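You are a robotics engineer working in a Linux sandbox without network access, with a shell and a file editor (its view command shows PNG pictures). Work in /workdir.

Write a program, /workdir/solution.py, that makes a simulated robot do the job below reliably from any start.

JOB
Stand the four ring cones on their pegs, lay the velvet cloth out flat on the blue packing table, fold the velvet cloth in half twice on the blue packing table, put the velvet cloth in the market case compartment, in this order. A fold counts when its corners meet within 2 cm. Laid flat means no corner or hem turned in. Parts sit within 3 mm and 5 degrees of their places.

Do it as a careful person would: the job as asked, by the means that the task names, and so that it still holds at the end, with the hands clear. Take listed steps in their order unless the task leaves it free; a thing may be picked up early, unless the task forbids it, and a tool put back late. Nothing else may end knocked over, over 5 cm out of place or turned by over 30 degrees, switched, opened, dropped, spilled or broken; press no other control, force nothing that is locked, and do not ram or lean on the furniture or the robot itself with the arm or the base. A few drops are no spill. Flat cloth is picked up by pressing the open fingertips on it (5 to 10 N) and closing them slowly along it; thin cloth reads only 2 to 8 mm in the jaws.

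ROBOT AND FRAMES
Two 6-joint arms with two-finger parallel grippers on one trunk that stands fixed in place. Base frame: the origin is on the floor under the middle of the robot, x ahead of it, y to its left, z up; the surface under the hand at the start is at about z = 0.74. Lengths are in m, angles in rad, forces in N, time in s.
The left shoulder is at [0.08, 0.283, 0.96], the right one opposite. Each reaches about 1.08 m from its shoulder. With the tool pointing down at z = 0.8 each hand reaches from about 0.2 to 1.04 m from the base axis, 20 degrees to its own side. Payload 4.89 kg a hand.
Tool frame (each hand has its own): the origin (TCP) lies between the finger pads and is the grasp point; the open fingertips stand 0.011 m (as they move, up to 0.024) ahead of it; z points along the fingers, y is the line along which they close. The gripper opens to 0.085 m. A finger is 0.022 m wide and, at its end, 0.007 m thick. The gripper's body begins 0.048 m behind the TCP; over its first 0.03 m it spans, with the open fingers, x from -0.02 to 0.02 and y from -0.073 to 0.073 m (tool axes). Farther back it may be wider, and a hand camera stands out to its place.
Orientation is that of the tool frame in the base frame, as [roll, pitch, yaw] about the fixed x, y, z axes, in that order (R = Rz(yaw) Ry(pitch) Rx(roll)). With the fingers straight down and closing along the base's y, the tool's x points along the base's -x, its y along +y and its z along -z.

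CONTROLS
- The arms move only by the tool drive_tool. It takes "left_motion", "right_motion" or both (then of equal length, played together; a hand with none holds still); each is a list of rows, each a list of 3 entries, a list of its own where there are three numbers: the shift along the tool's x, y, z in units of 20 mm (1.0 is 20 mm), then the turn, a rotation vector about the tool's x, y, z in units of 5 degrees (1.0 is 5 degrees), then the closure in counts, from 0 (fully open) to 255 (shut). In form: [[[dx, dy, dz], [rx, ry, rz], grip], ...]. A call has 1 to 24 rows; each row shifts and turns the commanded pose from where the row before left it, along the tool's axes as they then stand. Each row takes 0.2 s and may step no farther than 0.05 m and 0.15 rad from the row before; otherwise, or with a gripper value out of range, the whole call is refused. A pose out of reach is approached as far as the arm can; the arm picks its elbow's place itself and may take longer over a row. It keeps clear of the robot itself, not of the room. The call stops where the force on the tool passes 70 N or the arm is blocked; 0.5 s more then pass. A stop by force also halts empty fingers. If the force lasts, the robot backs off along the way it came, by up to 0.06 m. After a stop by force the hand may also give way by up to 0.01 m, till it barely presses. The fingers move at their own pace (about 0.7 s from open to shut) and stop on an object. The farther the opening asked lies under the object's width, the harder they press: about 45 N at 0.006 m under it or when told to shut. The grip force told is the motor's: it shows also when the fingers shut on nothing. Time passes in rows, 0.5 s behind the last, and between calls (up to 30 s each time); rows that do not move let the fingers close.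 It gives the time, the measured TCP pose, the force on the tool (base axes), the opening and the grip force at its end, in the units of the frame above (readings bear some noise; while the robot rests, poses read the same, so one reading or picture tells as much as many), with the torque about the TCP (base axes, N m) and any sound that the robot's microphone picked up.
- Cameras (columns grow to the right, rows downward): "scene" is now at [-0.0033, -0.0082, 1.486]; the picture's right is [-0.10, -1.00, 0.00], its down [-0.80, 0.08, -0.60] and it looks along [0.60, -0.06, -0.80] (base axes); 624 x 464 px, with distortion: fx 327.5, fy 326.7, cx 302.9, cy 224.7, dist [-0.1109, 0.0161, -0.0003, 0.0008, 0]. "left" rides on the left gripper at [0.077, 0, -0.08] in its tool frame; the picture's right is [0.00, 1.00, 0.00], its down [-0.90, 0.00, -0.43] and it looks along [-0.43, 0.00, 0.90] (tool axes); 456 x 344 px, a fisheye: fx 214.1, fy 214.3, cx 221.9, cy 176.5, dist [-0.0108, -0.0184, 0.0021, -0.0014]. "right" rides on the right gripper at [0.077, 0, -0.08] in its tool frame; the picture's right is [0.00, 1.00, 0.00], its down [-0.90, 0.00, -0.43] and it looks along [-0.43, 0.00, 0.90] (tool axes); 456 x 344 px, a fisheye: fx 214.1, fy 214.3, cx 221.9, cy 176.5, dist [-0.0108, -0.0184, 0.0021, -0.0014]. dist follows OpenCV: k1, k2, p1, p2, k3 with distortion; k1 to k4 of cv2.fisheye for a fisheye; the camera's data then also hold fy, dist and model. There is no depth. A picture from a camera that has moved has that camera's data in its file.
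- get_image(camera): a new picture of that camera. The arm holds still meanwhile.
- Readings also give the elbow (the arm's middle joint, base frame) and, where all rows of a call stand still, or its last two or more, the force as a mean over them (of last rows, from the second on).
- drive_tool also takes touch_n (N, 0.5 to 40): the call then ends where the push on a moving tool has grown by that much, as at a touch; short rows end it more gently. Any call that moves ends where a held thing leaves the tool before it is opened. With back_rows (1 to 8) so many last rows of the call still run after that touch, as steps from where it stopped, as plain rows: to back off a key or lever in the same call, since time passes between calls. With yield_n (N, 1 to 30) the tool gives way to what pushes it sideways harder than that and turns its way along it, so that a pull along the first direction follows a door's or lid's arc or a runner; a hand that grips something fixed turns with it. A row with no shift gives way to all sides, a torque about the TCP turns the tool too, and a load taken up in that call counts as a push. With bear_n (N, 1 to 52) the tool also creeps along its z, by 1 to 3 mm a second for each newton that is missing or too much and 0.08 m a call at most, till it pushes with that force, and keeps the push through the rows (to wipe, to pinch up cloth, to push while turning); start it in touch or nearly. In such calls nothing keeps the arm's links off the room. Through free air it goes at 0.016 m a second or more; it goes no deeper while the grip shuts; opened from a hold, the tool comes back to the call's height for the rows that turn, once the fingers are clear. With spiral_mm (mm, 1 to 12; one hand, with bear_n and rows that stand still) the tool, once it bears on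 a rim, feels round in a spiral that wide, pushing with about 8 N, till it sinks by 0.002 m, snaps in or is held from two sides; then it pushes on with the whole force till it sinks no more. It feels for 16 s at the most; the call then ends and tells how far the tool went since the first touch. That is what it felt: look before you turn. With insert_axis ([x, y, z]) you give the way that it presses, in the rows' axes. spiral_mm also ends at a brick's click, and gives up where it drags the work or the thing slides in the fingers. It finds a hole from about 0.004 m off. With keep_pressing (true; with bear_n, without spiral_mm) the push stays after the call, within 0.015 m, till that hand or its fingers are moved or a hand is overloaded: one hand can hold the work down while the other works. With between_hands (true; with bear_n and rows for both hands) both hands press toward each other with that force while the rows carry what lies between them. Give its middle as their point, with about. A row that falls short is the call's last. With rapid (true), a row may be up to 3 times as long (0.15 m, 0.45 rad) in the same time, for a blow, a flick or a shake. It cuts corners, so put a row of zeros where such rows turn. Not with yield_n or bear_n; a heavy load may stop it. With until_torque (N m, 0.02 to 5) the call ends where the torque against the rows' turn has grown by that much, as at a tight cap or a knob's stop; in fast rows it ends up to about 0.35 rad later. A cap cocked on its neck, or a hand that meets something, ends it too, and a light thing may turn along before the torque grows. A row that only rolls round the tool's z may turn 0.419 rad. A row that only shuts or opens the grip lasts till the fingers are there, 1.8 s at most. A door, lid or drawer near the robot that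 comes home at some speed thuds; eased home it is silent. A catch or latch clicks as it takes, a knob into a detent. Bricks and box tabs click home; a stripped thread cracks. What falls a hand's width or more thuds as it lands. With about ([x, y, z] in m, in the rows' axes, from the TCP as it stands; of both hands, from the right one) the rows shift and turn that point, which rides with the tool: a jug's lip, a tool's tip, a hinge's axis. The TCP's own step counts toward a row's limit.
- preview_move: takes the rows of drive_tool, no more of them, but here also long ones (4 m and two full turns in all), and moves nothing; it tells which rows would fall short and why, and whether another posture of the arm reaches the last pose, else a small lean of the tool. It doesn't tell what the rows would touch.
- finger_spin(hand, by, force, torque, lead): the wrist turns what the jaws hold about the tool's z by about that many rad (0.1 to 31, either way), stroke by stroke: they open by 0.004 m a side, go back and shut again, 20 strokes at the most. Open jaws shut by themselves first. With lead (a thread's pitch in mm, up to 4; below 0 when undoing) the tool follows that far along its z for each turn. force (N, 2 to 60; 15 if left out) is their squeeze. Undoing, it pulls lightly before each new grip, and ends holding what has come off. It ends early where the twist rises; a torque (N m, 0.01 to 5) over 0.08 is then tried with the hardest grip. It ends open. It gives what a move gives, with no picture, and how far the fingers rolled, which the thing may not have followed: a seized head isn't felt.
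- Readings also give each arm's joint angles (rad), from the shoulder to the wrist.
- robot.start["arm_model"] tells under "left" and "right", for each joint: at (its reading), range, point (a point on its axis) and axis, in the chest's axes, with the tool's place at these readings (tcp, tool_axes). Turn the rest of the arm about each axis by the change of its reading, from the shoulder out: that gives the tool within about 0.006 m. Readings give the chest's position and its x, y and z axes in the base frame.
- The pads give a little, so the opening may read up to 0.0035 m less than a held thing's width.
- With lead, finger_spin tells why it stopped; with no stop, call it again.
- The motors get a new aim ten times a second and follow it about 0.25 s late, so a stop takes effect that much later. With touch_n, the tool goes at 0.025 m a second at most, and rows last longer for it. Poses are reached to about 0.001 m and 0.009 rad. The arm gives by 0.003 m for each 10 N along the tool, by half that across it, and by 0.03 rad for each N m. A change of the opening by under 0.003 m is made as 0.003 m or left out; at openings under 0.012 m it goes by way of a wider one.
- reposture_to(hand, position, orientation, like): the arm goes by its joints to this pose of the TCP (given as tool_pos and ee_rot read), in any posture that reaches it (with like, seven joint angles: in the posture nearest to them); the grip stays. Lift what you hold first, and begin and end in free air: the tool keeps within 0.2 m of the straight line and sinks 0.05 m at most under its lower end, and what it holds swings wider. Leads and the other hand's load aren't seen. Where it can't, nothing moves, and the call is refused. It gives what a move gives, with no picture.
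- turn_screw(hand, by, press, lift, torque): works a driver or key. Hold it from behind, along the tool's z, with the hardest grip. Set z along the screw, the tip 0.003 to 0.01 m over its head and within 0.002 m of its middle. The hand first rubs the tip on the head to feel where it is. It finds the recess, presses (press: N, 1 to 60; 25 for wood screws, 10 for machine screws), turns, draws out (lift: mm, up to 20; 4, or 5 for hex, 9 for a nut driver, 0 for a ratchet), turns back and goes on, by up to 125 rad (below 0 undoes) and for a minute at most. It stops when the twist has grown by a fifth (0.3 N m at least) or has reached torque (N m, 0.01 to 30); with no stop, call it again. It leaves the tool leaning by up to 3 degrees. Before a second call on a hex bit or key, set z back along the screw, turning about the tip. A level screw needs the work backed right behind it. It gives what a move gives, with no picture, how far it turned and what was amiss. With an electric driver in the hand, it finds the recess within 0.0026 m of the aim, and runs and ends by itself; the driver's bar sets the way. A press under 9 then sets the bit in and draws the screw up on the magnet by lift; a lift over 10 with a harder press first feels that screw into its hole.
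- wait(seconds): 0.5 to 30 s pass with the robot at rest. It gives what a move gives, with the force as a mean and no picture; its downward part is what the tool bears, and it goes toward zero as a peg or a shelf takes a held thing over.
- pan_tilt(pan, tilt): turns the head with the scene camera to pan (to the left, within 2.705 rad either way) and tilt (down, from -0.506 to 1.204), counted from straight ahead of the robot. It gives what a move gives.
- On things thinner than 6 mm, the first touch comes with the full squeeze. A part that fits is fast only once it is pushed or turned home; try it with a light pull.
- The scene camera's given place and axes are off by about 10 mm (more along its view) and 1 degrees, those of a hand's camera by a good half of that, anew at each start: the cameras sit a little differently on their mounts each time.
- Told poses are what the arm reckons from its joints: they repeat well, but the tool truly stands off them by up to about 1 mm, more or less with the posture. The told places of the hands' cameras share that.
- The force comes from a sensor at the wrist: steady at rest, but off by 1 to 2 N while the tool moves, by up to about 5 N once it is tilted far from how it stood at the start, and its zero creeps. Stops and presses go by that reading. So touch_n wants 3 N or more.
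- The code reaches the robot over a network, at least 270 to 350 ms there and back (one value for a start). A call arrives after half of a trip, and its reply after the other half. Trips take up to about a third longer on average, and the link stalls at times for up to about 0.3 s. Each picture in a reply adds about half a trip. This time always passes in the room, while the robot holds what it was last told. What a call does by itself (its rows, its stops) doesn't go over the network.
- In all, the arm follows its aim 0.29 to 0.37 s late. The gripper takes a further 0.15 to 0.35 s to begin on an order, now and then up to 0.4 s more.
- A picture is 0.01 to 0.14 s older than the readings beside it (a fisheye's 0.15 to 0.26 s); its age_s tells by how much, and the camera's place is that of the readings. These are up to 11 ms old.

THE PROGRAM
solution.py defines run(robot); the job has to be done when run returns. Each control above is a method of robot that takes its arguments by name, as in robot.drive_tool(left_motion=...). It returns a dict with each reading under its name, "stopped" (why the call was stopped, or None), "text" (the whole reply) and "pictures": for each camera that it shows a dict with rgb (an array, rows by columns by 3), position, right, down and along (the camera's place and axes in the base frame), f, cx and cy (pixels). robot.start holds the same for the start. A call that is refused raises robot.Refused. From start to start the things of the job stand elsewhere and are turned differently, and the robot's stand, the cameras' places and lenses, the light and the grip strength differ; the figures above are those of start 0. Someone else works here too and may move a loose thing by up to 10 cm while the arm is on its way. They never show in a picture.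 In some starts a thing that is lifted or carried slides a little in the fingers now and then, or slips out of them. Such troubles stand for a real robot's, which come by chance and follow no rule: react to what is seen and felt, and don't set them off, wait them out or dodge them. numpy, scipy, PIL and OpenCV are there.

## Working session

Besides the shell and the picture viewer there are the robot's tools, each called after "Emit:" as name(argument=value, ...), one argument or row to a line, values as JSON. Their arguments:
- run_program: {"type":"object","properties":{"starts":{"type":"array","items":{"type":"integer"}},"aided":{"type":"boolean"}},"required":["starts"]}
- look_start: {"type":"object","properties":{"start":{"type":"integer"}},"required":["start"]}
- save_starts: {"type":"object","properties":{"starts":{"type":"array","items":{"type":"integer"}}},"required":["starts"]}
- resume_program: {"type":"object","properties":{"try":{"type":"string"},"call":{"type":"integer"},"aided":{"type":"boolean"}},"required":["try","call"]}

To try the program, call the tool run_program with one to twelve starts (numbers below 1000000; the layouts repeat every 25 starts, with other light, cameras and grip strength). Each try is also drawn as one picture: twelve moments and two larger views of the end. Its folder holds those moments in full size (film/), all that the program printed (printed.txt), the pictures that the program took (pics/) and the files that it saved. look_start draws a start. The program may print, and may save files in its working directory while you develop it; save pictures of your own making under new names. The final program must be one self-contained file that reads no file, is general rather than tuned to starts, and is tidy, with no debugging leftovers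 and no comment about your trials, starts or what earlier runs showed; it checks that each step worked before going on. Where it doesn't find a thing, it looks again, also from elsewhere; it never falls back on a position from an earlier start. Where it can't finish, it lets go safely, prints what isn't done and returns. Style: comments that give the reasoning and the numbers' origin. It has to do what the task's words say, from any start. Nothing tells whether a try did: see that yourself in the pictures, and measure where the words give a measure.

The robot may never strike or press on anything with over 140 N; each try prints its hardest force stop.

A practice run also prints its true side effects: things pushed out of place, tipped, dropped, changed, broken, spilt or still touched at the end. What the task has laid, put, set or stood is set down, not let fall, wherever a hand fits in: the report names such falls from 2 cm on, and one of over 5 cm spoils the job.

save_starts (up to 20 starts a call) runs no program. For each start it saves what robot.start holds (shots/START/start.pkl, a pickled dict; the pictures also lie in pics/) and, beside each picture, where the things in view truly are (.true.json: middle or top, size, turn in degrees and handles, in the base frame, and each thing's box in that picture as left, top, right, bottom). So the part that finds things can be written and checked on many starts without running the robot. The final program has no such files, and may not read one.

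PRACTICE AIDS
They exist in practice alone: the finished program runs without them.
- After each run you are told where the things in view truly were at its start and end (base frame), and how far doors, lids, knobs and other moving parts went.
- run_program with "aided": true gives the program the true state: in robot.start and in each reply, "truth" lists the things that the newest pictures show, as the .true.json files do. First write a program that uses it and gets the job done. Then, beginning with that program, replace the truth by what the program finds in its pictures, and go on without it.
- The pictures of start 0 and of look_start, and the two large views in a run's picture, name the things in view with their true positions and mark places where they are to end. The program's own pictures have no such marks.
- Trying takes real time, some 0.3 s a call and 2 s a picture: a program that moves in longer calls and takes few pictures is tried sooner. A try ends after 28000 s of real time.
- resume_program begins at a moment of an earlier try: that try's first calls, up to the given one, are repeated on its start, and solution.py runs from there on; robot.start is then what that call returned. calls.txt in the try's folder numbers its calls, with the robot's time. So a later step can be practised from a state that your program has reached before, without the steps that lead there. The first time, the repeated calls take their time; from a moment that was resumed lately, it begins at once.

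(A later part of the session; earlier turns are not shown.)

```bash
cd /workdir && cat dev/harness.py dev/xlib.py dev/x2.py dev/x4.py dev/cl.sh dev/lg.sh dev/seg.py dev/o.py dev/show.py dev/build.sh dev/t1.py
```

```text
# ---- dev harness
import pickle, time, builtins
np.set_printoptions(precision=4, suppress=True, linewidth=200)
class Spy:
    def __init__(s, robot): s.r=robot; s.start=robot.start; s.last=robot.start; s.Refused=robot.Refused; s.n=0; s.calls=0; s.T={}; s.note(robot.start)
    def note(s, r):
        T={}
        for t in r.get('truth') or []: T.setdefault(t['name'],[]).append(t)
        s.T.update(T)
    def get_image(s, **kw):
        r=s.r.get_image(**kw); s.calls+=1; s.note(r)
        pickle.dump((r['pictures'][kw['camera']],{k:v for k,v in r.items() if k!='pictures'},{k:v for k,v in s.last.items() if k!='pictures'},BENCH[0].mount if BENCH else None),open('p%02d.pkl'%s.n,'wb')); s.n+=1
        return r
    def drive_tool(s, **kw):
        s.last=r=s.r.drive_tool(**kw); s.calls+=1; s.note(r)
        extra=[l for l in r['text'].split('\n') if not l.startswith(('t:','left_','right_','chest','head','left joints','right joints'))]
        log('call',s.calls,'t',r['t'],{k:v for k,v in kw.items() if 'motion' not in k},*[(r[h+'_tool_pos'],r[h+'_opening'],r[h+'_finger_force'],r[h+'_ft_force']) for h in HANDS if h+'_motion' in kw],' | '.join(extra)[:300])
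        o=_own()[0]
        if o is not None and BENCH and BENCH[0].table: log('    own',s.calls,np.round(np.c_[BENCH[0].table.local(o),o[:,2]-TOP]*1000).astype(int).tolist(),'hands',[np.round(np.r_[BENCH[0].table.local(np.array(r[h+'_tool_pos'])),r[h+'_tool_pos'][2]-TOP]*1000).astype(int).tolist() for h in HANDS])
        return r
    def __getattr__(s,k): return getattr(s.r,k)
BENCH=[]; SPY=[]; LOG=open('log.txt','w')
def log(*a): builtins.print(*a,file=LOG,flush=True)
def print(*a): log('##',*a); builtins.print(*[str(x)[:110] for x in a])
def wrap_after(cls,name,fn):
    old=getattr(cls,name)
    def new(self,*a,**k):
        r=old(self,*a,**k)
        try: fn(self,r,*a)
        except Exception as e: log('hook',name,repr(e))
        return r
    setattr(cls,name,new)
wrap_after(Bench,'__init__',lambda s,r,*a:BENCH.append(s))
def _case(b,r,*a):
    t=SPY[0].T.get('market case'); log('## case',b.case.values(),'table',b.table.values(),'mount',b.mount,'pic',SPY[0].n)
    if t: log('## case err',(b.case.origin[:2]-t[0]['centre'][:2])*1000,round(np.degrees(wrap(b.case.heading-np.pi))-t[0]['yaw'],1))
wrap_after(Bench,'calibrate',_case); wrap_after(Bench,'find_case_again',_case)
def _cerr(c):
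    t=SPY[0].T.get('ring cone')
    if not t: return np.round(c.foot,3).tolist(),np.round(c.axis,2).tolist()
    m=c.foot+0.04*c.axis; q=min(t,key=lambda x:np.linalg.norm(m-x['centre'])); return np.round((m-q['centre'])*1000,1).tolist(),round(np.degrees(np.arccos(c.axis[2]))),q['tilt']
wrap_after(ConeWork,'survey',lambda s,r:log('## survey',len(r[0]),[_cerr(c) for c in r[2]],'pic',SPY[0].n))
wrap_after(ConeWork,'take',lambda s,r,g,*a:log('## take err',_cerr(Cone(g.p-UP*0.036,UP))))
wrap_after(ConeWork,'seat',lambda s,r,g:log('## seat err',(s.arms.pose('left').p-g.p)*1000))
def _own():
    t=SPY[0].T.get('velvet cloth')
    return (np.array(t[0]['own_corners']),t[0]) if t else (None,None)
def _cl(tag):
    def f(s,r,*a):
        o,t=_own(); extra=''
        if tag=='find':
            q=r.hems(s.table.y); extra='quad %s sides %s miss %.3f area %.4f pic %d'%(np.round(s.table.local(q)*1000).astype(int).tolist(),np.round(np.linalg.norm(np.roll(q,-1,0)-q,axis=1)*1000).astype(int).tolist(),r.shortfalls(*((.295,.295) if r.area>0.06 else (.295,.1475) if r.area>0.033 else (.1475,.1475)))[2].max(),r.area,SPY[0].n-1)
        if o is None: return log('##',tag,'call',SPY[0].calls,extra)
        q=np.round(np.c_[s.table.local(o),o[:,2]-TOP]*1000).astype(int)
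        if tag in ('pinch','take_at_edge'): extra=' '.join('o%.1f g%.0f'%(s.arms.opening(h)*1000,s.arms.now[h+'_finger_force']) for h in HANDS)
        D=np.linalg.norm(o[:,None]-o[None],axis=2)*1000; H=np.linalg.norm((o[:,None]-o[None])[...,:2],axis=2)*1000
        if tag=='first_fold': extra='GAPS %s'%np.round(np.sort(D[np.triu_indices(4,1)])[:2]).tolist()
        if tag in ('second_fold','stow','tidy'): extra='GAP3d %.0f level %.0f'%(D.max(),H.max())
        log('##',tag,'call',SPY[0].calls,'own',q.tolist(),'open',t['lies_open'],'top',t['top_z'],extra)
    return f
for n in ('find','pinch','drape','draw_on','smooth','lay_flat','first_fold','second_fold','stow','drag','take_at_edge','tidy'): wrap_after(ClothWork,n,_cl(n))
wrap_after(ClothWork,'free_corners',lambda s,r,*a:log('## corners',[[(np.round(s.table.local(c.point),3).tolist(),round(np.degrees(c.angle))) for c in p] for p in r[:3]]))
wrap_after(ClothWork,'corner_pinch',lambda s,r,h,*a:log('## pinch pose',h,r and (s.table.local(r.p),np.degrees(attitude(h,r)))))
wrap_after(Bench,'find_board',lambda s,r:log('## board',r and (s.table.local(r.origin),np.degrees(r.heading)),[(s.table.local(np.array(t['centre'])),t['yaw']+180) for t in SPY[0].T.get('grey cone board',[])],'pic',SPY[0].n-1))
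wrap_after(ConeWork,'run',lambda s,r:log('## CONES DONE call',SPY[0].calls,'t',s.arms.now['t']))
def _scene(s,r,*a):
    SPY[0].get_image(camera='scene'); log('## spread',np.linalg.norm(s.pair()[1]),s.arms.force('left'),'pic',SPY[0].n-1)
wrap_after(ClothWork,'hanging',_cl('hanging')); wrap_after(ClothWork,'hanging',_scene)
def restore(robot,table,case,mount):
    b=Bench(robot); b.table=Table(*table); b.case=Frame(*case); b.mount=np.array(mount); w=ClothWork(b)
    for h in HANDS:
        if robot.start[h+'_finger_force']>5: b.arms.width[h]=SHUT
    return b,b.arms,w
def own(tag=''):
    o,t=_own(); tb=BENCH[0].table; q=np.c_[tb.local(o),o[:,2]-TOP]; A=BENCH[0].arms
    log('##',tag,'call',SPY[0].calls,'own',np.round(q*1000).astype(int).tolist(),'top',t['top_z'],'hands',[np.round(np.r_[tb.local(A.pose(h).p),A.pose(h).p[2]-TOP,A.opening(h)]*1000,1).tolist() for h in HANDS],'pic',SPY[0].n); return o
def snap(*cams):
    for c in cams: SPY[0].get_image(camera=c)
STARTX= [[0.5, 0.3483], [0.5201, 0.4208], [0.6326, 0.3267], [0.5537, 0.418], [0.6131, 0.3561], [0.6057, 0.3905], [0.5781, 0.4381], [0.5116, 0.3038], [0.5292, 0.3723], [0.508, 0.3763], [0.66, 0.3613], [0.6521, 0.4642], [0.6572, 0.3939], [0.58, 0.3157], [0.5697, 0.4232], [0.552, 0.3899], [0.5781, 0.4671], [0.6484, 0.4307], [0.648, 0.4691], [0.6171, 0.4536], [0.5106, 0.3756], [0.5577, 0.3889], [0.4906, 0.2711], [0.62, 0.3717], [0.522, 0.4187]]
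def layout(robot): return int(np.argmin(np.abs(np.array(STARTX)-robot.start['left_tool_pos'][:2]).sum(1)))
_run=run
def run(robot):
    import traceback
    SPY.append(Spy(robot)); t0=time.time()
    try: (globals().get('dev_run') or _run)(SPY[0])
    except Exception as e: log('## CRASH',traceback.format_exc()); builtins.print('CRASH',repr(e)[:80])
    finally: log('## real',round(time.time()-t0),'t',SPY[0].last['t'])
def pitched(heading,pitch): return down(heading+np.pi/2,np.pi/2-pitch,heading)
def tips(p,R,w=None): return Pose(p-TIP_SHUT*R[:,2],R,w)
def drag(b,at,to,yaw0,yaw1,layers=2,force=4):
    A=b.arms; s=Pose(at_height(at,TOP+TIP_OPEN+0.003*layers),down(yaw0),OPEN)
    b.travel(left=raised(s,0.04)); A.move({'left':[s]},step=0.015); A.hold(['left'],rows=5,bear_n=force); own('pressed')
    z=A.pose('left').p[2]; A.move({'left':[Pose(at_height(to,z),down(yaw1))]},step=0.01,bear_n=force); A.lift(['left'],0.05,step=0.02); own('dragged')
def face_grip(b,x,w=0.044,mid=0.002):
    A,T=b.arms,b.table; h=T.heading-np.pi/2; R=pitched(h,np.radians(5))
    g=tips(T.point(x,RIM+0.002,TOP-0.006),R,w)
    b.travel(left=Pose(T.point(x,0.03,TOP+0.1),pitched(h,np.radians(70)),w))
    A.move({'left':[g._replace(p=g.p+0.045*T.y)]},step=0.03); snap('left')
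    A.move({'left':[g]},step=0.01,touch_n=5); own('in'); snap('left')
    A.move({'left':[raised(A.pose('left'),0.006+mid)._replace(width=0.014)]},rows=4); A.hold(['left'],SHUT); own('gripped'); snap('left')
def stow(b,w,X=0.45):
    A,T=b.arms,b.table; h=T.heading-np.pi/2
    cloth=w.find(4); a,c,d,e=cloth.hems(T.y); front=(a+c)/2; axis=unit(front-(d+e)/2)
    drag(b,front-0.075*axis,T.point(X,RIM+0.03-0.075),heading_of(axis)-np.pi/2,T.heading,4)
    face_grip(b,X,mid=0.004)
    def P(y,z,pitch,x=X): return tips(T.point(x,y,TOP+z),pitched(h,np.radians(pitch)))
    A.move({'left':[P(0.012,0.02,10),P(-0.02,0.08,50),P(-0.06,0.13,75),P(-0.07,0.18,90)]},step=0.02); own('hang'); snap('left')
    C=b.case; hc=C.heading-np.pi/2
    def Q(y,z,pitch): return tips(C.point(COMPARTMENT_X,y,TOP+z),pitched(hc,np.radians(pitch)))
    A.move({'left':[Q(-0.07,0.18,90),Q(-0.07,0.13,90)]},step=0.02); own('over'); snap('left')
    A.move({'left':[Q(-0.05,0.10,75),Q(0.0,0.055,55),Q(0.04,0.022,50)]},step=0.012); own('laid'); snap('left')
    A.hold(['left'],0.02,rows=2); own('open'); snap('left')
    p=A.pose('left'); A.move({'left':[Pose(p.p-0.04*p.R[:,2],p.R),Pose(p.p-0.05*p.R[:,2]+0.05*UP,p.R)]},step=0.01); own('away')
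    b.find_case_again()
def preview(robot,A,hand,poses):
    cur=A.pose(hand); rows=[]; ta=attitude(hand,cur)
    for g in poses:
        tb=attitude(hand,g); n=6; p0=cur.p
        for s in np.arange(1,n+1)/n:
            t=ta+(tb-ta)*s; R=turn([t[0],t[1],0])@down(t[2]); p=p0+(g.p-p0)*s
            rows.append([(cur.R.T@(p-cur.p)/0.02).tolist(),(np.degrees(Rotation.from_matrix(cur.R.T@R).as_rotvec())/5).tolist(),150]); cur=Pose(p,R)
        ta=tb
    return robot.preview_move(**{hand+'_motion':rows})['text']
def dev_run(robot):
    k=layout(robot); v=[(0.03,0.05,6),(0.059,0.05,6),(0.03,0.044,6),(0.044,0.047,8)][k%4]; log('## variant',k,v)
    ClothWork.RIDGE=v
    _run(robot)
def dev_run(robot):
    b,A,w=restore(robot,[0.2605,-0.0473,0.7891],[0.874,0.4,0.785],[0.0015,0.0022,-0.0024,0.0078,0.0042,-0.0086]); T=b.table
    X=0.5; h=T.heading-np.pi/2
    A.move({'left':[tips(T.point(X,-0.245,TOP+0.017),pitched(h,np.radians(110)),0.024),tips(T.point(X,-0.275,TOP+0.013),pitched(h,np.radians(90)),0.024)]},step=0.008); own('wiped'); snap('left')
    A.hold(['left'],rows=5,bear_n=4); own('pressed')
    A.lift(['left'],0.05,step=0.02); own('away'); snap('left')
    w.seen=Cloth(T.point([0.42,0.58,0.58,0.42,0.42],[-0.25,-0.25,-0.1,-0.1,-0.25])); stow(b,w,X)
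#!/bin/bash
# cl.sh run tags : compact cloth lines
for d in /workdir/runs/$1*; do echo "== $(basename $d) $(grep -m1 '^## variant' $d/log.txt | cut -c12-)"; grep -E "^## (${2:-lay_flat|first_fold|second_fold|stow}) " $d/log.txt | sed 's/^## //; s/, /,/g; s/ own//; s/ call//; s/open [0-9.]* //' | cut -c1-${3:-140}; done
#!/bin/bash
# lg.sh run pattern : '##' lines of the logs
for d in /workdir/runs/$1*; do echo "== $(basename $d)"; grep '^##' $d/log.txt | grep -E "${2:-.}" | sed 's/^## //; s/array//g; s/, /,/g' | cut -c1-${3:-230}; done
# seg.py run_start from to : compact per-call lines
import sys,re,ast
f,a,b=sys.argv[1],int(sys.argv[2]),int(sys.argv[3]); cur={}
for l in open('runs/%s/log.txt'%f):
    m=re.match(r'call (\d+) t (\S+) (\{.*?\}) (.*)',l)
    if m and a<=int(m[1])<=b:
        hs=re.findall(r'\(\[.*?\], (\S+), (\S+), \[(.*?)\]\)',m[4]); cur=(m[1],m[3].replace("'",'').replace(' ',''),' '.join('o%.1f g%.0f F%s'%(float(o)*1000,float(g),F.replace(' ','')) for o,g,F in hs),m[4].split(')')[-1][:70] if 'stopped' in m[4] else '')
    m=re.match(r'\s+own (\d+) (.*) hands (.*)',l)
    if m and a<=int(m[1])<=b: print(cur[0],cur[1],m[2].replace(' ',''),m[3].replace(' ',''),cur[2],cur[3])
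# o.py cols scale run/pNN ... ; env XS, YS
import sys,os; sys.path.insert(0,'dev')
from t1 import *
def ortho(v,xs,ys,z=TOP,res=0.001,outline=False):
    ch=Chart(TB,xs,ys,res,z); px=v.pixels(ch.points).astype(np.float32); im=cv2.remap(v.picture['rgb'],px[...,0],px[...,1],cv2.INTER_CUBIC)[:,:,::-1].copy()
    im=(255*(im/255.)**0.7).astype(np.uint8)
    f=lambda p:tuple(((TB.local(p)-[xs[0],ys[0]])/res).round().astype(int).tolist())
    if outline:
        cl=find_cloth(v,TB,z)[0]
        if cl:
            for p in cl.points[::4]: cv2.circle(im,f(p),0,(0,255,255),-1)
    for t in v.T.get('velvet cloth',[]):
        for i,p in enumerate(t['own_corners']): cv2.circle(im,f(np.array(p)),2,[(0,0,255),(0,255,0),(255,255,0),(0,255,255)][i],-1)
    return im[::-1].copy()
if __name__=='__main__':
    xs=eval(os.environ.get('XS','(-0.03,0.35)')); ys=eval(os.environ.get('YS','(-0.35,0.03)')); ims=[]
    for f in sys.argv[3:]:
        im=ortho(load('runs/'+f+'.pkl'),xs,ys,TOP+0.003,float(sys.argv[2])/1000,'OUT' in os.environ); cv2.putText(im,f.replace('start',''),(3,12),0,0.4,(0,255,255),1); ims.append(im)
    sheet(ims,int(sys.argv[1]))
import sys,pickle,cv2,numpy as np
# show.py out scale cols files...
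out,sc,cols=sys.argv[1],float(sys.argv[2]),int(sys.argv[3]); ims=[]
for f in sys.argv[4:]:
    crop=None
    if '@' in f: f,c=f.split('@'); crop=[int(x) for x in c.split(',')]
    im=pickle.load(open(f,'rb'))[0]['rgb'][:,:,::-1] if f.endswith('pkl') else cv2.imread(f)
    if crop: im=im[crop[1]:crop[3],crop[0]:crop[2]]
    im=cv2.resize(im,None,fx=sc,fy=sc,interpolation=cv2.INTER_CUBIC if sc>=1 else cv2.INTER_AREA).copy()
    cv2.putText(im,f.split('/')[-1][:-4],(3,14),0,0.5,(0,255,255),1); ims.append(im)
H=max(i.shape[0] for i in ims); W=max(i.shape[1] for i in ims)
ims=[np.pad(i,((0,H-i.shape[0]),(0,W-i.shape[1]),(0,0))) for i in ims]
while len(ims)%cols: ims.append(ims[0]*0)
cv2.imwrite('view/'+out+'.png',np.vstack([np.hstack(ims[i:i+cols]) for i in range(0,len(ims),cols)]))
#!/bin/bash
# build.sh [extra files]: dev build with harness; build.sh final: clean build
cd /workdir
if [ "$1" = final ]; then cat src/*.py > solution.py; else cat src/*.py dev/harness.py "$@" > solution.py; fi
python3 -m py_compile solution.py && echo built
import sys,glob,pickle,time; sys.path.insert(0,'dev')
exec(''.join(open(f).read() for f in sorted(glob.glob('src/*.py'))))
np.set_printoptions(precision=4,suppress=True,linewidth=170)
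def load(f,mount=None,hand='left'):
    d=pickle.load(open(f,'rb')); cam,r,l=d[:3]
    if mount is None: mount=d[3] if len(d)>3 and d[3] is not None else np.zeros(6)
    v=View(cam,Pose(np.array(l[hand+'_tool_pos']),Rotation.from_euler('xyz',l[hand+'_ee_rot']).as_matrix(),l[hand+'_opening']),mount); v.truth=r.get('truth',[]); v.last=l
    v.T={}
    for t in v.truth: v.T.setdefault(t['name'],[]).append(t)
    return v
TB=Table(0.260,-0.047,np.radians(45))
def masks(v,tb=TB):
    im=v.picture['rgb'][:,:,::-1].copy()//2
    im[v.is_table()]=(120,60,0); im[v.is_wood()]=(0,70,120); im[v.is_velvet()]=(120,0,120); return im
def sheet(ims,cols,name='a'):
    H=max(i.shape[0] for i in ims); W=max(i.shape[1] for i in ims)
    ims=[np.pad(i,((0,H-i.shape[0]),(0,W-i.shape[1]),(0,0))) for i in ims]
    while len(ims)%cols: ims.append(ims[0]*0)
    cv2.imwrite('view/'+name+'.png',np.vstack([np.hstack(ims[i:i+cols]) for i in range(0,len(ims),cols)]))
```

```bash
cd /workdir && dev/cl.sh 030 'first_fold|drag|take_at_edge|second_fold|stow|tidy' 170 | head -80; python3 dev/seg.py 030_start22 148 200; grep '^## case' runs/030_start22/log.txt | tail -4
```

```text
== 030_start0 0 (0.03, 0.05, 6)
first_fold 162 [[327,-95,1],[33,-49,1],[25,-49,2],[315,-68,7]] top 0.754 GAPS [9.0,29.0]
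drag 173 [[456,29,-30],[417,-243,1],[418,-251,1],[432,36,2]] top 0.755 
take_at_edge 180 [[467,33,-20],[417,-243,1],[418,-251,1],[431,36,3]] top 0.755 o10.8 g41 o84.8 g0
second_fold 187 [[461,-269,27],[418,-248,1],[418,-257,1],[438,-261,1]] top 0.767 GAP3d 54 level 48
drag 195 [[458,-116,21],[419,-95,1],[419,-103,1],[435,-113,1]] top 0.762 
take_at_edge 202 [[455,-113,22],[419,-94,1],[419,-103,1],[435,-113,1]] top 0.762 o3.5 g46 o84.8 g0
stow 209 [[673,-211,20],[669,-153,8],[668,-162,7],[669,-175,7]] top 0.784 GAP3d 60 level 59
tidy 225 [[349,-210,20],[345,-151,8],[345,-161,7],[345,-173,7]] top 0.784 GAP3d 60 level 59
== 030_start1 1 (0.059, 0.05, 6)
== 030_start11 11 (0.044, 0.047, 8)
== 030_start12 12 (0.03, 0.05, 6)
first_fold 150 [[317,-65,1],[20,-48,2],[6,-49,3],[297,-50,14]] top 0.765 GAPS [13.0,28.0]
drag 161 [[445,33,-22],[421,-250,2],[420,-263,3],[428,24,15]] top 0.762 
take_at_edge 168 [[446,43,-7],[421,-250,2],[420,-263,3],[428,24,14]] top 0.763 o2.4 g27 o85.2 g0
second_fold 175 [[447,-273,11],[423,-250,2],[422,-263,1],[439,-270,2]] top 0.763 GAP3d 34 level 33
drag 183 [[444,-113,12],[422,-90,2],[420,-103,1],[436,-109,2]] top 0.762 
take_at_edge 190 [[443,-109,11],[422,-89,2],[420,-101,1],[436,-109,2]] top 0.761 o5.2 g18 o85.2 g0
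stow 197 [[663,-206,10],[660,-128,7],[662,-151,10],[664,-181,7]] top 0.779 GAP3d 79 level 79
tidy 206 [[294,-204,10],[291,-127,7],[294,-150,10],[295,-180,7]] top 0.778 GAP3d 78 level 78
== 030_start17 17 (0.059, 0.05, 6)
first_fold 163 [[304,-45,1],[9,-48,1],[6,-50,4],[297,-45,9]] top 0.749 GAPS [4.0,11.0]
drag 174 [[429,26,-26],[425,-249,1],[427,-253,4],[430,38,-2]] top 0.75 
take_at_edge 181 [[438,23,-27],[425,-249,1],[427,-253,4],[430,39,3]] top 0.749 o3.1 g27 o85.1 g0
second_fold 188 [[435,-276,13],[424,-251,1],[424,-254,3],[441,-277,1]] top 0.76 GAP3d 31 level 31
drag 196 [[431,-118,16],[421,-105,1],[421,-108,3],[434,-122,1]] top 0.761 
take_at_edge 203 [[429,-116,16],[421,-105,1],[421,-108,3],[434,-121,1]] top 0.759 o5.9 g8 o85.1 g0
stow 210 [[640,-197,22],[680,-155,7],[677,-162,10],[664,-177,7]] top 0.782 GAP3d 60 level 58
tidy 226 [[270,-200,19],[308,-156,7],[305,-162,10],[291,-179,7]] top 0.782 GAP3d 59 level 58
== 030_start19 19 (0.044, 0.047, 8)
first_fold 166 [[304,-48,1],[9,-50,1],[6,-49,6],[297,-49,14]] top 0.754 GAPS [6.0,15.0]
drag 177 [[431,25,-28],[424,-249,1],[423,-253,6],[435,39,1]] top 0.749 
take_at_edge 184 [[440,16,-26],[424,-249,1],[423,-253,6],[433,39,6]] top 0.748 o2.9 g44 o85.1 g0
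second_fold 191 [[437,-255,35],[424,-257,1],[423,-261,5],[443,-277,1]] top 0.775 GAP3d 40 level 27
drag 199 [[436,-103,32],[423,-98,1],[421,-101,5],[439,-118,1]] top 0.772 
take_at_edge 206 [[431,-103,27],[422,-98,1],[421,-101,5],[435,-113,1]] top 0.767 o3.6 g44 o85.1 g0
stow 213 [[643,-189,8],[676,-137,8],[679,-144,8],[677,-162,7]] top 0.784 GAP3d 62 level 62
tidy 229 [[260,-189,8],[292,-137,8],[296,-145,8],[294,-162,7]] top 0.784 GAP3d 62 level 62
== 030_start2 2 (0.03, 0.044, 6)
first_fold 168 [[300,-51,1],[7,-51,1],[2,-49,3],[294,-49,11]] top 0.752 GAPS [6.0,12.0]
drag 179 [[432,24,-27],[426,-248,1],[424,-252,2],[432,37,-8]] top 0.748 
take_at_edge 186 [[440,20,-26],[426,-248,1],[424,-252,2],[432,40,-1]] top 0.748 o2.7 g33 o85.3 g0
second_fold 193 [[437,-274,20],[426,-252,1],[425,-257,3],[443,-278,1]] top 0.763 GAP3d 31 level 31
drag 201 [[434,-115,19],[422,-94,1],[421,-98,3],[438,-120,1]] top 0.762 
take_at_edge 208 [[434,-115,19],[422,-94,1],[421,-98,3],[438,-120,1]] top 0.762 o12.0 g31 o85.3 g0
stow 215 [[668,-218,7],[685,-143,7],[677,-151,9],[692,-189,7]] top 0.786 GAP3d 77 level 77
tidy 231 [[286,-218,7],[303,-143,7],[295,-150,9],[310,-190,7]] top 0.786 GAP3d 77 level 77
== 030_start22 22 (0.03, 0.044, 6)
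first_fold 148 [[308,-50,1],[12,-47,2],[8,-47,4],[302,-52,12]] top 0.752 GAPS [5.0,13.0]
drag 159 [[429,25,-26],[424,-250,2],[424,-254,5],[434,38,-1]] top 0.75 
take_at_edge 166 [[437,25,-25],[424,-250,2],[424,-254,5],[433,39,7]] top 0.748 o3.7 g6 o84.7 g0
second_fold 173 [[432,-276,15],[424,-253,1],[424,-256,2],[441,-279,1]] top 0.76 GAP3d 31 level 31
drag 181 [[430,-116,14],[421,-94,1],[422,-98,2],[438,-120,1]] top 0.76 
take_at_edge 188 [[430,-116,14],[421,-94,1],[422,-98,2],[438,-119,1]] top 0.759 o11.6 g33 o84.7 g0
stow 195 [[654,-172,8],[701,-165,9],[652,-136,8],[687,-124,7]] top 0.789 GAP3d 58 level 58
tidy 204 [[276,-170,8],[322,-162,9],[273,-134,8],[308,-122,7]] top 0.789 GAP3d 57 level 57
== 030_start24 24 (0.03, 0.05, 6)
first_fold 152 [[314,-64,1],[18,-48,2],[16,-48,7],[309,-66,9]] top 0.75 GAPS [5.0,10.0]
drag 163 [[429,25,-26],[427,-253,2],[427,-255,7],[432,37,-1]] top 0.751 
take_at_edge 170 [[437,27,-24],[427,-253,2],[427,-255,7],[432,37,4]] top 0.75 o2.9 g38 o84.7 g0
second_fold 177 [[434,-272,21],[427,-252,1],[427,-255,3],[459,-265,1]] top 0.763 GAP3d 34 level 34
drag 185 [[427,-119,14],[422,-99,1],[421,-101,3],[436,-123,1]] top 0.761 
take_at_edge 192 [[427,-119,14],[422,-99,1],[421,-101,3],[436,-123,1]] top 0.761 o8.7 g37 o84.7 g0
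stow 199 [[651,-186,7],[694,-135,7],[691,-138,8],[682,-172,7]] top 0.784 GAP3d 66 level 66
tidy 215 [[332,-186,7],[374,-135,7],[371,-138,8],[363,-171,7]] top 0.784 GAP3d 66 level 66
== 030_start5 5 (0.059, 0.05, 6)
== 030_start6 6 (0.03, 0.044, 6)
first_fold 163 [[315,-62,1],[19,-50,2],[19,-47,6],[310,-63,8]] top 0.749 GAPS [5.0,9.0]
drag 174 [[435,24,-26],[426,-253,2],[425,-253,7],[436,35,-2]] top 0.75 
take_at_edge 181 [[447,49,-4],[427,-248,2],[425,-249,7],[438,39,4]] top 0.75 o3.5 g9 o85.3 g0
second_fold 188 [[448,-286,8],[427,-255,2],[425,-256,7],[453,-284,1]] top 0.76 GAP3d 40 level 40
drag 196 [[439,-124,10],[420,-94,2],[418,-95,6],[439,-123,1]] top 0.76 
take_at_edge 203 [[439,-124,10],[420,-94,2],[418,-95,6],[439,-123,1]] top 0.76 o7.5 g19 o85.3 g0
stow 210 [[644,-221,7],[672,-154,9],[673,-147,10],[655,-194,7]] top 0.78 GAP3d 79 level 79
tidy 219 [[279,-219,7],[306,-152,9],[307,-146,10],[290,-192,7]] top 0.78 GAP3d 78 level 78
== 030_start7 7 (0.044, 0.047, 8)
first_fold 150 [[306,-48,1],[16,-48,1],[7,-48,1],[300,-50,10]] top 0.75 GAPS [9.0,11.0]
drag 161 [[439,29,-27],[413,-241,1],[414,-249,1],[441,42,0]] top 0.749 
take_at_edge 168 [[448,34,-21],[413,-241,1],[414,-249,1],[441,40,6]] top 0.75 o2.7 g11 o85.0 g0
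second_fold 175 [[442,-264,16],[413,-248,1],[413,-255,1],[445,-269,1]] top 0.761 GAP3d 39 level 39
148 {} [[308,-50,1],[12,-47,2],[8,-47,4],[302,-52,12]] [[275,-211,110],[-143,-168,311]] o84.7 g0 F-0.4,-0.3,0.2 
149 {} [[308,-50,1],[12,-47,2],[8,-47,4],[302,-52,12]] [[203,-65,219],[-143,-169,311]] o68.0 g0 F1.2,0.5,0.5 
150 {} [[308,-50,1],[12,-47,2],[8,-47,4],[302,-52,12]] [[159,25,224],[-143,-169,311]] o84.7 g0 F2.0,0.5,0.6 
152 {} [[308,-50,1],[12,-47,2],[8,-47,4],[302,-52,12]] [[158,-119,166],[-143,-169,311]] o84.7 g0 F-0.3,-0.3,-0.4 
153 {} [[308,-50,1],[12,-47,2],[8,-47,4],[302,-52,12]] [[158,-118,78],[-143,-169,311]] o84.7 g0 F0.0,0.3,-0.1 
155 {} [[308,-50,1],[12,-47,2],[8,-47,4],[302,-52,12]] [[158,-120,16],[-143,-169,311]] o84.7 g0 F0.1,0.2,0.4 
156 {bear_n:4} [[308,-50,1],[12,-47,2],[8,-47,4],[302,-52,12]] [[158,-120,13],[-143,-169,311]] o85.3 g1 F-0.6,1.2,5.0 
157 {bear_n:4} [[229,30,-23],[223,-251,2],[222,-254,5],[234,38,3]] [[300,-107,13],[-143,-169,311]] o85.3 g2 F-1.1,-0.6,4.7 
158 {bear_n:4} [[429,25,-26],[424,-250,2],[424,-254,5],[433,37,1]] [[501,-106,13],[-143,-169,311]] o85.3 g0 F-1.1,0.2,2.5 
159 {} [[429,25,-26],[424,-250,2],[424,-254,5],[434,38,-1]] [[501,-106,62],[-143,-169,311]] o85.3 g0 F0.2,0.2,-0.2 
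160 {} [[429,25,-26],[424,-250,2],[424,-254,5],[434,38,-1]] [[500,27,225],[-143,-168,311]] o85.3 g0 F1.8,-0.4,1.0 
162 {} [[429,25,-26],[424,-250,2],[424,-254,5],[434,38,-1]] [[499,43,123],[-143,-169,311]] o47.9 g0 F1.3,0.6,0.8 
163 {} [[429,25,-26],[424,-250,2],[424,-254,5],[434,38,-1]] [[500,82,-4],[-143,-169,311]] o47.9 g0 F3.3,1.5,2.9 
164 {touch_n:5} [[429,27,-25],[424,-250,2],[424,-254,5],[434,38,-1]] [[500,38,-3],[-144,-169,311]] o47.9 g0 F3.6,1.4,2.9 
165 {} [[436,29,-24],[424,-250,2],[424,-254,5],[432,38,6]] [[500,38,4],[-144,-169,311]] o13.9 g0 F4.6,1.0,3.0 
166 {} [[437,25,-25],[424,-250,2],[424,-254,5],[433,39,7]] [[500,38,4],[-144,-169,311]] o3.7 g6 F4.6,1.4,2.8 
167 {} [[462,-65,132],[425,-246,2],[424,-250,5],[438,-86,140]] [[500,-108,152],[-144,-169,311]] o3.7 g7 F0.9,1.2,-0.2 
169 {} [[437,-211,19],[424,-245,2],[424,-248,4],[450,-267,1]] [[501,-242,30],[-144,-169,311]] o3.7 g6 F-0.8,0.0,-0.3 
170 {} [[434,-224,32],[424,-248,2],[424,-252,3],[448,-272,1]] [[501,-242,31],[-144,-169,311]] o23.5 g0 F-0.7,0.4,2.2 
171 {} [[432,-276,14],[424,-253,1],[424,-256,2],[442,-279,1]] [[500,-267,36],[-144,-169,311]] o23.5 g0 F0.0,0.0,-0.5 
172 {bear_n:4} [[433,-275,17],[424,-253,1],[424,-256,2],[441,-279,1]] [[500,-267,30],[-144,-169,311]] o23.5 g0 F-0.5,0.4,6.1 
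173 {} [[432,-276,15],[424,-253,1],[424,-256,2],[441,-279,1]] [[500,-267,77],[-144,-169,311]] o23.5 g0 F-0.2,0.0,-0.5 
174 {} [[432,-276,15],[424,-253,1],[424,-256,2],[441,-279,1]] [[500,45,224],[-143,-169,311]] o85.3 g0 F1.8,0.2,-0.1 
176 {} [[432,-276,15],[424,-253,1],[424,-256,2],[441,-279,1]] [[504,-195,83],[-144,-169,311]] o85.3 g0 F0.6,1.1,-0.3 
178 {} [[432,-276,15],[424,-253,1],[424,-256,2],[441,-279,1]] [[503,-195,24],[-143,-169,311]] o85.3 g0 F0.7,0.7,-0.1 
179 {bear_n:4} [[432,-276,16],[424,-253,1],[424,-256,2],[441,-279,1]] [[504,-195,16],[-144,-169,311]] o85.3 g0 F0.3,0.6,1.3 
180 {bear_n:4} [[431,-117,16],[421,-94,1],[422,-98,2],[438,-120,1]] [[500,-35,15],[-144,-169,311]] o85.3 g1 F1.1,-1.4,5.1 
181 {} [[430,-116,14],[421,-94,1],[422,-98,2],[438,-120,1]] [[500,-34,63],[-144,-169,311]] o85.3 g0 F0.3,0.4,-0.1 
182 {} [[430,-116,14],[421,-94,1],[422,-98,2],[438,-120,1]] [[782,4,194],[-144,-169,311]] o85.3 g0 F2.0,0.3,0.9 
184 {} [[430,-116,14],[421,-94,1],[422,-98,2],[438,-120,1]] [[500,42,123],[-144,-169,311]] o56.1 g0 F1.3,0.6,0.7 
185 {} [[430,-116,14],[421,-94,1],[422,-98,2],[438,-120,1]] [[499,83,-1],[-143,-169,311]] o56.1 g0 F3.7,1.6,3.0 
186 {touch_n:5} [[430,-116,14],[421,-94,1],[422,-98,2],[438,-120,1]] [[500,38,-1],[-144,-169,311]] o56.1 g0 F3.4,1.8,3.1 
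187 {} [[430,-116,14],[421,-94,1],[422,-98,2],[438,-119,1]] [[500,38,7],[-144,-169,311]] o13.9 g2 F4.3,1.2,2.5 
188 {} [[430,-116,14],[421,-94,1],[422,-98,2],[438,-119,1]] [[500,38,7],[-144,-169,311]] o11.6 g33 F4.5,1.4,2.4 
189 {} [[643,-144,47],[665,-151,53],[621,-116,17],[658,-116,7]] [[689,-160,203],[-144,-169,311]] o8.2 g27 F1.2,0.2,0.4 
190 {} [[674,-162,47],[697,-170,53],[651,-129,7],[687,-126,7]] [[723,-177,203],[-144,-169,311]] o8.2 g27 F1.4,-0.2,-0.3 
191 {} [[655,-172,8],[701,-165,9],[653,-136,9],[687,-124,7]] [[717,-69,40],[-144,-169,311]] o8.2 g27 F2.2,-0.2,1.5 
192 {} [[654,-172,8],[701,-165,9],[652,-136,8],[687,-124,7]] [[716,-69,40],[-144,-169,311]] o19.7 g0 F3.4,-0.1,4.0 
193 {} [[654,-172,8],[701,-165,9],[652,-136,8],[687,-124,7]] [[715,-37,127],[-144,-169,311]] o20.1 g0 F2.7,0.8,1.0 
194 {} [[654,-172,8],[701,-165,9],[652,-136,8],[687,-124,7]] [[721,5,225],[-144,-169,311]] o85.3 g0 F2.0,0.0,0.8 
196 {} [[654,-172,8],[701,-165,9],[652,-136,8],[687,-124,7]] [[782,5,194],[-143,-169,311]] o85.3 g0 F1.6,0.8,0.5 
198 {} [[654,-172,8],[701,-165,9],[652,-136,8],[687,-124,7]] [[635,-135,77],[-144,-169,311]] o85.3 g0 F0.8,0.6,-0.1 
199 {touch_n:6} [[654,-172,8],[701,-165,9],[652,-136,8],[687,-124,7]] [[636,-135,31],[-144,-169,311]] o85.3 g0 F0.9,0.2,0.2 
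200 {} [[382,-170,8],[428,-163,9],[379,-134,8],[413,-122,7]] [[355,-133,31],[-144,-169,311]] o85.3 g0 F2.5,1.7,0.4 
## case [0.8817 0.395  0.8491] table [ 0.262  -0.0489  0.7904] mount [ 0.007  -0.0013 -0.0041  0.0123  0.0006  0.0008] pic 42
## case err [ 0.6608 -0.9533] 0.6
## case [0.6134 0.1281 0.856 ] table [ 0.262  -0.0489  0.7904] mount [ 0.007  -0.0013 -0.0041  0.0123  0.0006  0.0008] pic 43
## case err [ 0.355  -0.8776] 0.0
```

```bash
cd /workdir && ls runs | tail -30; ls runs/029*; grep '^##' runs/029*/log.txt | cut -c1-220; grep '^##' runs/028*/log.txt | cut -c1-220
```

```text
021_start13
021_start17
021_start18
021_start19
021_start2
021_start22
021_start23
021_start24
021_start3
021_start5
022_start5
023_start5
024_start5
025_start5
026_start5
027_start5
028_start5
029_start5
030_start0
030_start1
030_start11
030_start12
030_start17
030_start19
030_start2
030_start22
030_start24
030_start5
030_start6
030_start7
calls.txt
film
film.png
log.txt
p00.pkl
p01.pkl
p02.pkl
p03.pkl
p04.pkl
p05.pkl
p06.pkl
p07.pkl
p08.pkl
p09.pkl
p10.pkl
pics
printed.txt
solution.py
## wiped call 1 own [[437, -269, 1], [422, -256, 1], [437, -281, 6], [437, -263, 9]] top 0.763 hands [[500.2, -274.7, 36.2, 24.5], [-144.2, -170.0, 309.3, 84.9]] pic 0
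## pressed call 3 own [[437, -268, 1], [422, -256, 1], [435, -280, 6], [435, -262, 11]] top 0.762 hands [[499.8, -274.7, 28.5, 24.5], [-144.3, -169.9, 309.3, 84.9]] pic 1
## away call 4 own [[437, -268, 1], [422, -256, 1], [435, -280, 6], [435, -262, 11]] top 0.762 hands [[499.9, -274.5, 77.3, 24.5], [-144.2, -170.0, 309.3, 84.9]] pic 1
## find call 7 own [[437, -268, 1], [422, -256, 1], [435, -280, 6], [435, -262, 11]] open 0.27 top 0.762 quad [[571, -116], [424, -120], [430, -271], [576, -263]] sides [147, 151, 146, 148] miss 0.009 area 0.0218 pic 2
## pressed call 10 own [[437, -268, 1], [422, -256, 1], [435, -280, 6], [435, -262, 12]] top 0.763 hands [[500.5, -193.2, 15.0, 85.6], [-144.3, -169.9, 309.3, 84.9]] pic 3
## dragged call 12 own [[434, -109, 1], [420, -96, 1], [431, -121, 6], [432, -102, 12]] top 0.762 hands [[500.3, -33.7, 63.7, 85.3], [-144.2, -169.9, 309.3, 84.9]] pic 3
## in call 16 own [[434, -109, 1], [420, -96, 1], [431, -121, 6], [432, -102, 12]] top 0.762 hands [[500.2, 36.0, -3.9, 44.0], [-144.2, -170.0, 309.3, 84.9]] pic 4
## gripped call 19 own [[434, -109, 1], [420, -96, 1], [431, -120, 6], [430, -99, 13]] top 0.764 hands [[500.3, 36.1, 5.7, 3.1], [-144.2, -170.0, 309.3, 84.9]] pic 5
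## hang call 21 own [[442, -44, 57], [435, -57, 51], [434, -79, 43], [434, -82, 64]] top 0.947 hands [[500.2, -69.7, 204.1, 3.1], [-144.2, -169.9, 309.3, 84.9]] pic 6
## over call 23 own [[658, -160, 7], [644, -179, 8], [643, -196, 7], [643, -212, 15]] top 0.898 hands [[710.5, -189.9, 154.6, 3.1], [-144.3, -169.9, 309.3, 84.9]] pic 7
## laid call 25 own [[642, -174, 7], [642, -189, 8], [643, -199, 8], [640, -191, 28]] top 0.783 hands [[710.6, -64.6, 40.4, 3.1], [-144.3, -169.9, 309.3, 84.9]] pic 8
## open call 27 own [[642, -188, 7], [643, -198, 7], [645, -210, 9], [640, -193, 16]] top 0.776 hands [[710.8, -64.6, 40.5, 20.5], [-144.2, -170.0, 309.3, 84.9]] pic 9
## away call 29 own [[642, -188, 7], [643, -198, 7], [645, -210, 8], [640, -193, 16]] top 0.765 hands [[711.0, -32.4, 128.6, 20.5], [-144.2, -169.9, 309.3, 84.9]] pic 10
## case [0.8734 0.4009 0.7906] table [ 0.2605 -0.0473  0.7891] mount [ 0.0015  0.0022 -0.0024  0.0078  0.0042 -0.0086] pic 11
## case err [-0.5666  0.8989] 0.3
## real 238 t 523.1
## pitch 51.87549354156989
## arc135 call 1 own [[436, -263, 1], [421, -251, 1], [454, -246, 76], [449, -226, 84]] top 0.85 hands [[499.9, -207.8, 109.8, 2.5], [-144.4, -170.0, 309.3, 84.9]] pic 0
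## pitch 56.459155902616494
## arc160 call 3 own [[436, -263, 1], [421, -251, 1], [437, -263, 46], [444, -248, 39]] top 0.806 hands [[500.1, -235.3, 67.2, 2.5], [-144.2, -170.0, 309.3, 84.9]] pic 1
## pitch 57.60507149287811
## arc178 call 5 own [[439, -263, 1], [424, -251, 1], [443, -274, 13], [447, -251, 22]] top 0.777 hands [[499.5, -241.6, 31.8, 2.5], [-144.4, -169.8, 309.4, 84.9]] pic 2
## open call 7 own [[437, -263, 1], [422, -251, 1], [439, -276, 9], [444, -257, 9]] top 0.773 hands [[500.2, -242.3, 31.4, 21.7], [-144.3, -169.9, 309.3, 84.9]] pic 3
## CRASH Traceback (most recent call last):
## real 62 t 464.3
```

```bash
cd /workdir && grep -nE '^## (find|drag|take_at|second|stow)' runs/030_start22/log.txt | tail -14 | cut -c1-260; ls runs/030_start22/*.pkl | tail -14; cat runs/030_start22/calls.txt | sed -n 146,200p | cut -c1-120
```

```text
220:## find call 118 own [[307, -318, 1], [13, -316, 1], [8, -18, 1], [284, -37, 21]] open 0.99 top 0.761 quad [[300, -19], [9, -19], [19, -316], [308, -314]] sides [292, 297, 288, 295] miss 0.020 area 0.0856 pic 29
251:## find call 133 own [[307, -306, 1], [13, -306, 1], [10, -13, 1], [300, -15, 7]] open 0.98 top 0.749 quad [[303, -11], [7, -11], [18, -307], [308, -303]] sides [296, 296, 290, 292] miss 0.007 area 0.0858 pic 30
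255:## find call 135 own [[307, -306, 1], [13, -306, 1], [10, -13, 1], [300, -15, 7]] open 0.98 top 0.749 quad [[303, -11], [7, -11], [18, -306], [308, -304]] sides [296, 296, 289, 293] miss 0.007 area 0.0858 pic 31
286:## find call 151 own [[308, -50, 1], [12, -47, 2], [8, -47, 4], [302, -52, 12]] open 0.52 top 0.752 quad [[307, -46], [9, -46], [13, -196], [305, -189]] sides [298, 150, 292, 143] miss 0.004 area 0.0433 pic 33
301:## drag call 159 own [[429, 25, -26], [424, -250, 2], [424, -254, 5], [434, 38, -1]] open 0.51 top 0.75 
304:## find call 161 own [[429, 25, -26], [424, -250, 2], [424, -254, 5], [434, 38, -1]] open 0.51 top 0.75 quad [[574, 9], [430, 9], [426, -255], [573, -256]] sides [145, 264, 147, 265] miss 0.031 area 0.0385 pic 35
315:## take_at_edge call 166 own [[437, 25, -25], [424, -250, 2], [424, -254, 5], [433, 39, 7]] open 0.51 top 0.748 o3.7 g6 o84.7 g0
328:## second_fold call 173 own [[432, -276, 15], [424, -253, 1], [424, -256, 2], [441, -279, 1]] open 0.27 top 0.76 GAP3d 31 level 31
331:## find call 175 own [[432, -276, 15], [424, -253, 1], [424, -256, 2], [441, -279, 1]] open 0.27 top 0.76 quad [[580, -126], [429, -117], [429, -288], [577, -275]] sides [151, 171, 149, 149] miss 0.004 area 0.0237 pic 37
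342:## drag call 181 own [[430, -116, 14], [421, -94, 1], [422, -98, 2], [438, -120, 1]] open 0.27 top 0.76 
357:## take_at_edge call 188 own [[430, -116, 14], [421, -94, 1], [422, -98, 2], [438, -119, 1]] open 0.27 top 0.759 o11.6 g33 o84.7 g0
370:## find call 195 own [[654, -172, 8], [701, -165, 9], [652, -136, 8], [687, -124, 7]] open 0.21 top 0.789 quad [[818, -99], [688, -46], [658, -170], [786, -245]] sides [141, 128, 147, 149] miss 0.027 area 0.0188 pic 40
371:## stow call 195 own [[654, -172, 8], [701, -165, 9], [652, -136, 8], [687, -124, 7]] open 0.21 top 0.789 GAP3d 58 level 58
393:## find call 206 own [[276, -170, 8], [322, -162, 9], [273, -134, 8], [308, -122, 7]] open 0.21 top 0.789 quad [[443, -95], [305, -48], [277, -174], [412, -249]] sides [145, 128, 154, 158] miss 0.026 area 0.0203 pic 43
runs/030_start22/p30.pkl
runs/030_start22/p31.pkl
runs/030_start22/p32.pkl
runs/030_start22/p33.pkl
runs/030_start22/p34.pkl
runs/030_start22/p35.pkl
runs/030_start22/p36.pkl
runs/030_start22/p37.pkl
runs/030_start22/p38.pkl
runs/030_start22/p39.pkl
runs/030_start22/p40.pkl
runs/030_start22/p41.pkl
runs/030_start22/p42.pkl
runs/030_start22/p43.pkl
146 348.7 s drive_tool
147 350.9 s drive_tool
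148 353.5 s drive_tool
149 359.3 s drive_tool
150 362.9 s drive_tool
151 363.2 s get_image
152 369.3 s drive_tool
153 370.7 s drive_tool
154 371.1 s get_image
155 373.2 s drive_tool
156 375.2 s drive_tool
157 381.0 s drive_tool
158 385.4 s drive_tool
159 387.0 s drive_tool
160 391.0 s drive_tool
161 391.3 s get_image
162 395.3 s drive_tool
163 398.1 s drive_tool
164 401.1 s drive_tool
165 402.9 s drive_tool
166 408.8 s drive_tool
167 413.5 s drive_tool
168 413.8 s get_image
169 418.6 s drive_tool
170 420.4 s drive_tool
171 422.5 s drive_tool
172 424.5 s drive_tool
173 426.1 s drive_tool
174 430.2 s drive_tool
175 430.5 s get_image
176 434.8 s drive_tool
177 435.1 s get_image
178 437.1 s drive_tool
179 439.1 s drive_tool
180 442.9 s drive_tool
181 444.5 s drive_tool
182 448.7 s drive_tool
183 449.0 s get_image
184 453.2 s drive_tool
185 456.1 s drive_tool
186 459.0 s drive_tool
187 460.9 s drive_tool
188 463.6 s drive_tool
189 469.4 s drive_tool
190 470.8 s drive_tool
191 475.6 s drive_tool
192 477.1 s drive_tool
193 480.3 s drive_tool
194 483.9 s drive_tool
195 484.2 s get_image
196 486.1 s drive_tool
197 486.4 s get_image
198 490.8 s drive_tool
199 493.6 s drive_tool
200 499.4 s drive_tool
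```

```bash
cd /workdir && python3 dev/show.py a 1.0 3 runs/030_start22/p3{3,5,6,7,8,9}.pkl
```

```text
(no output)
```

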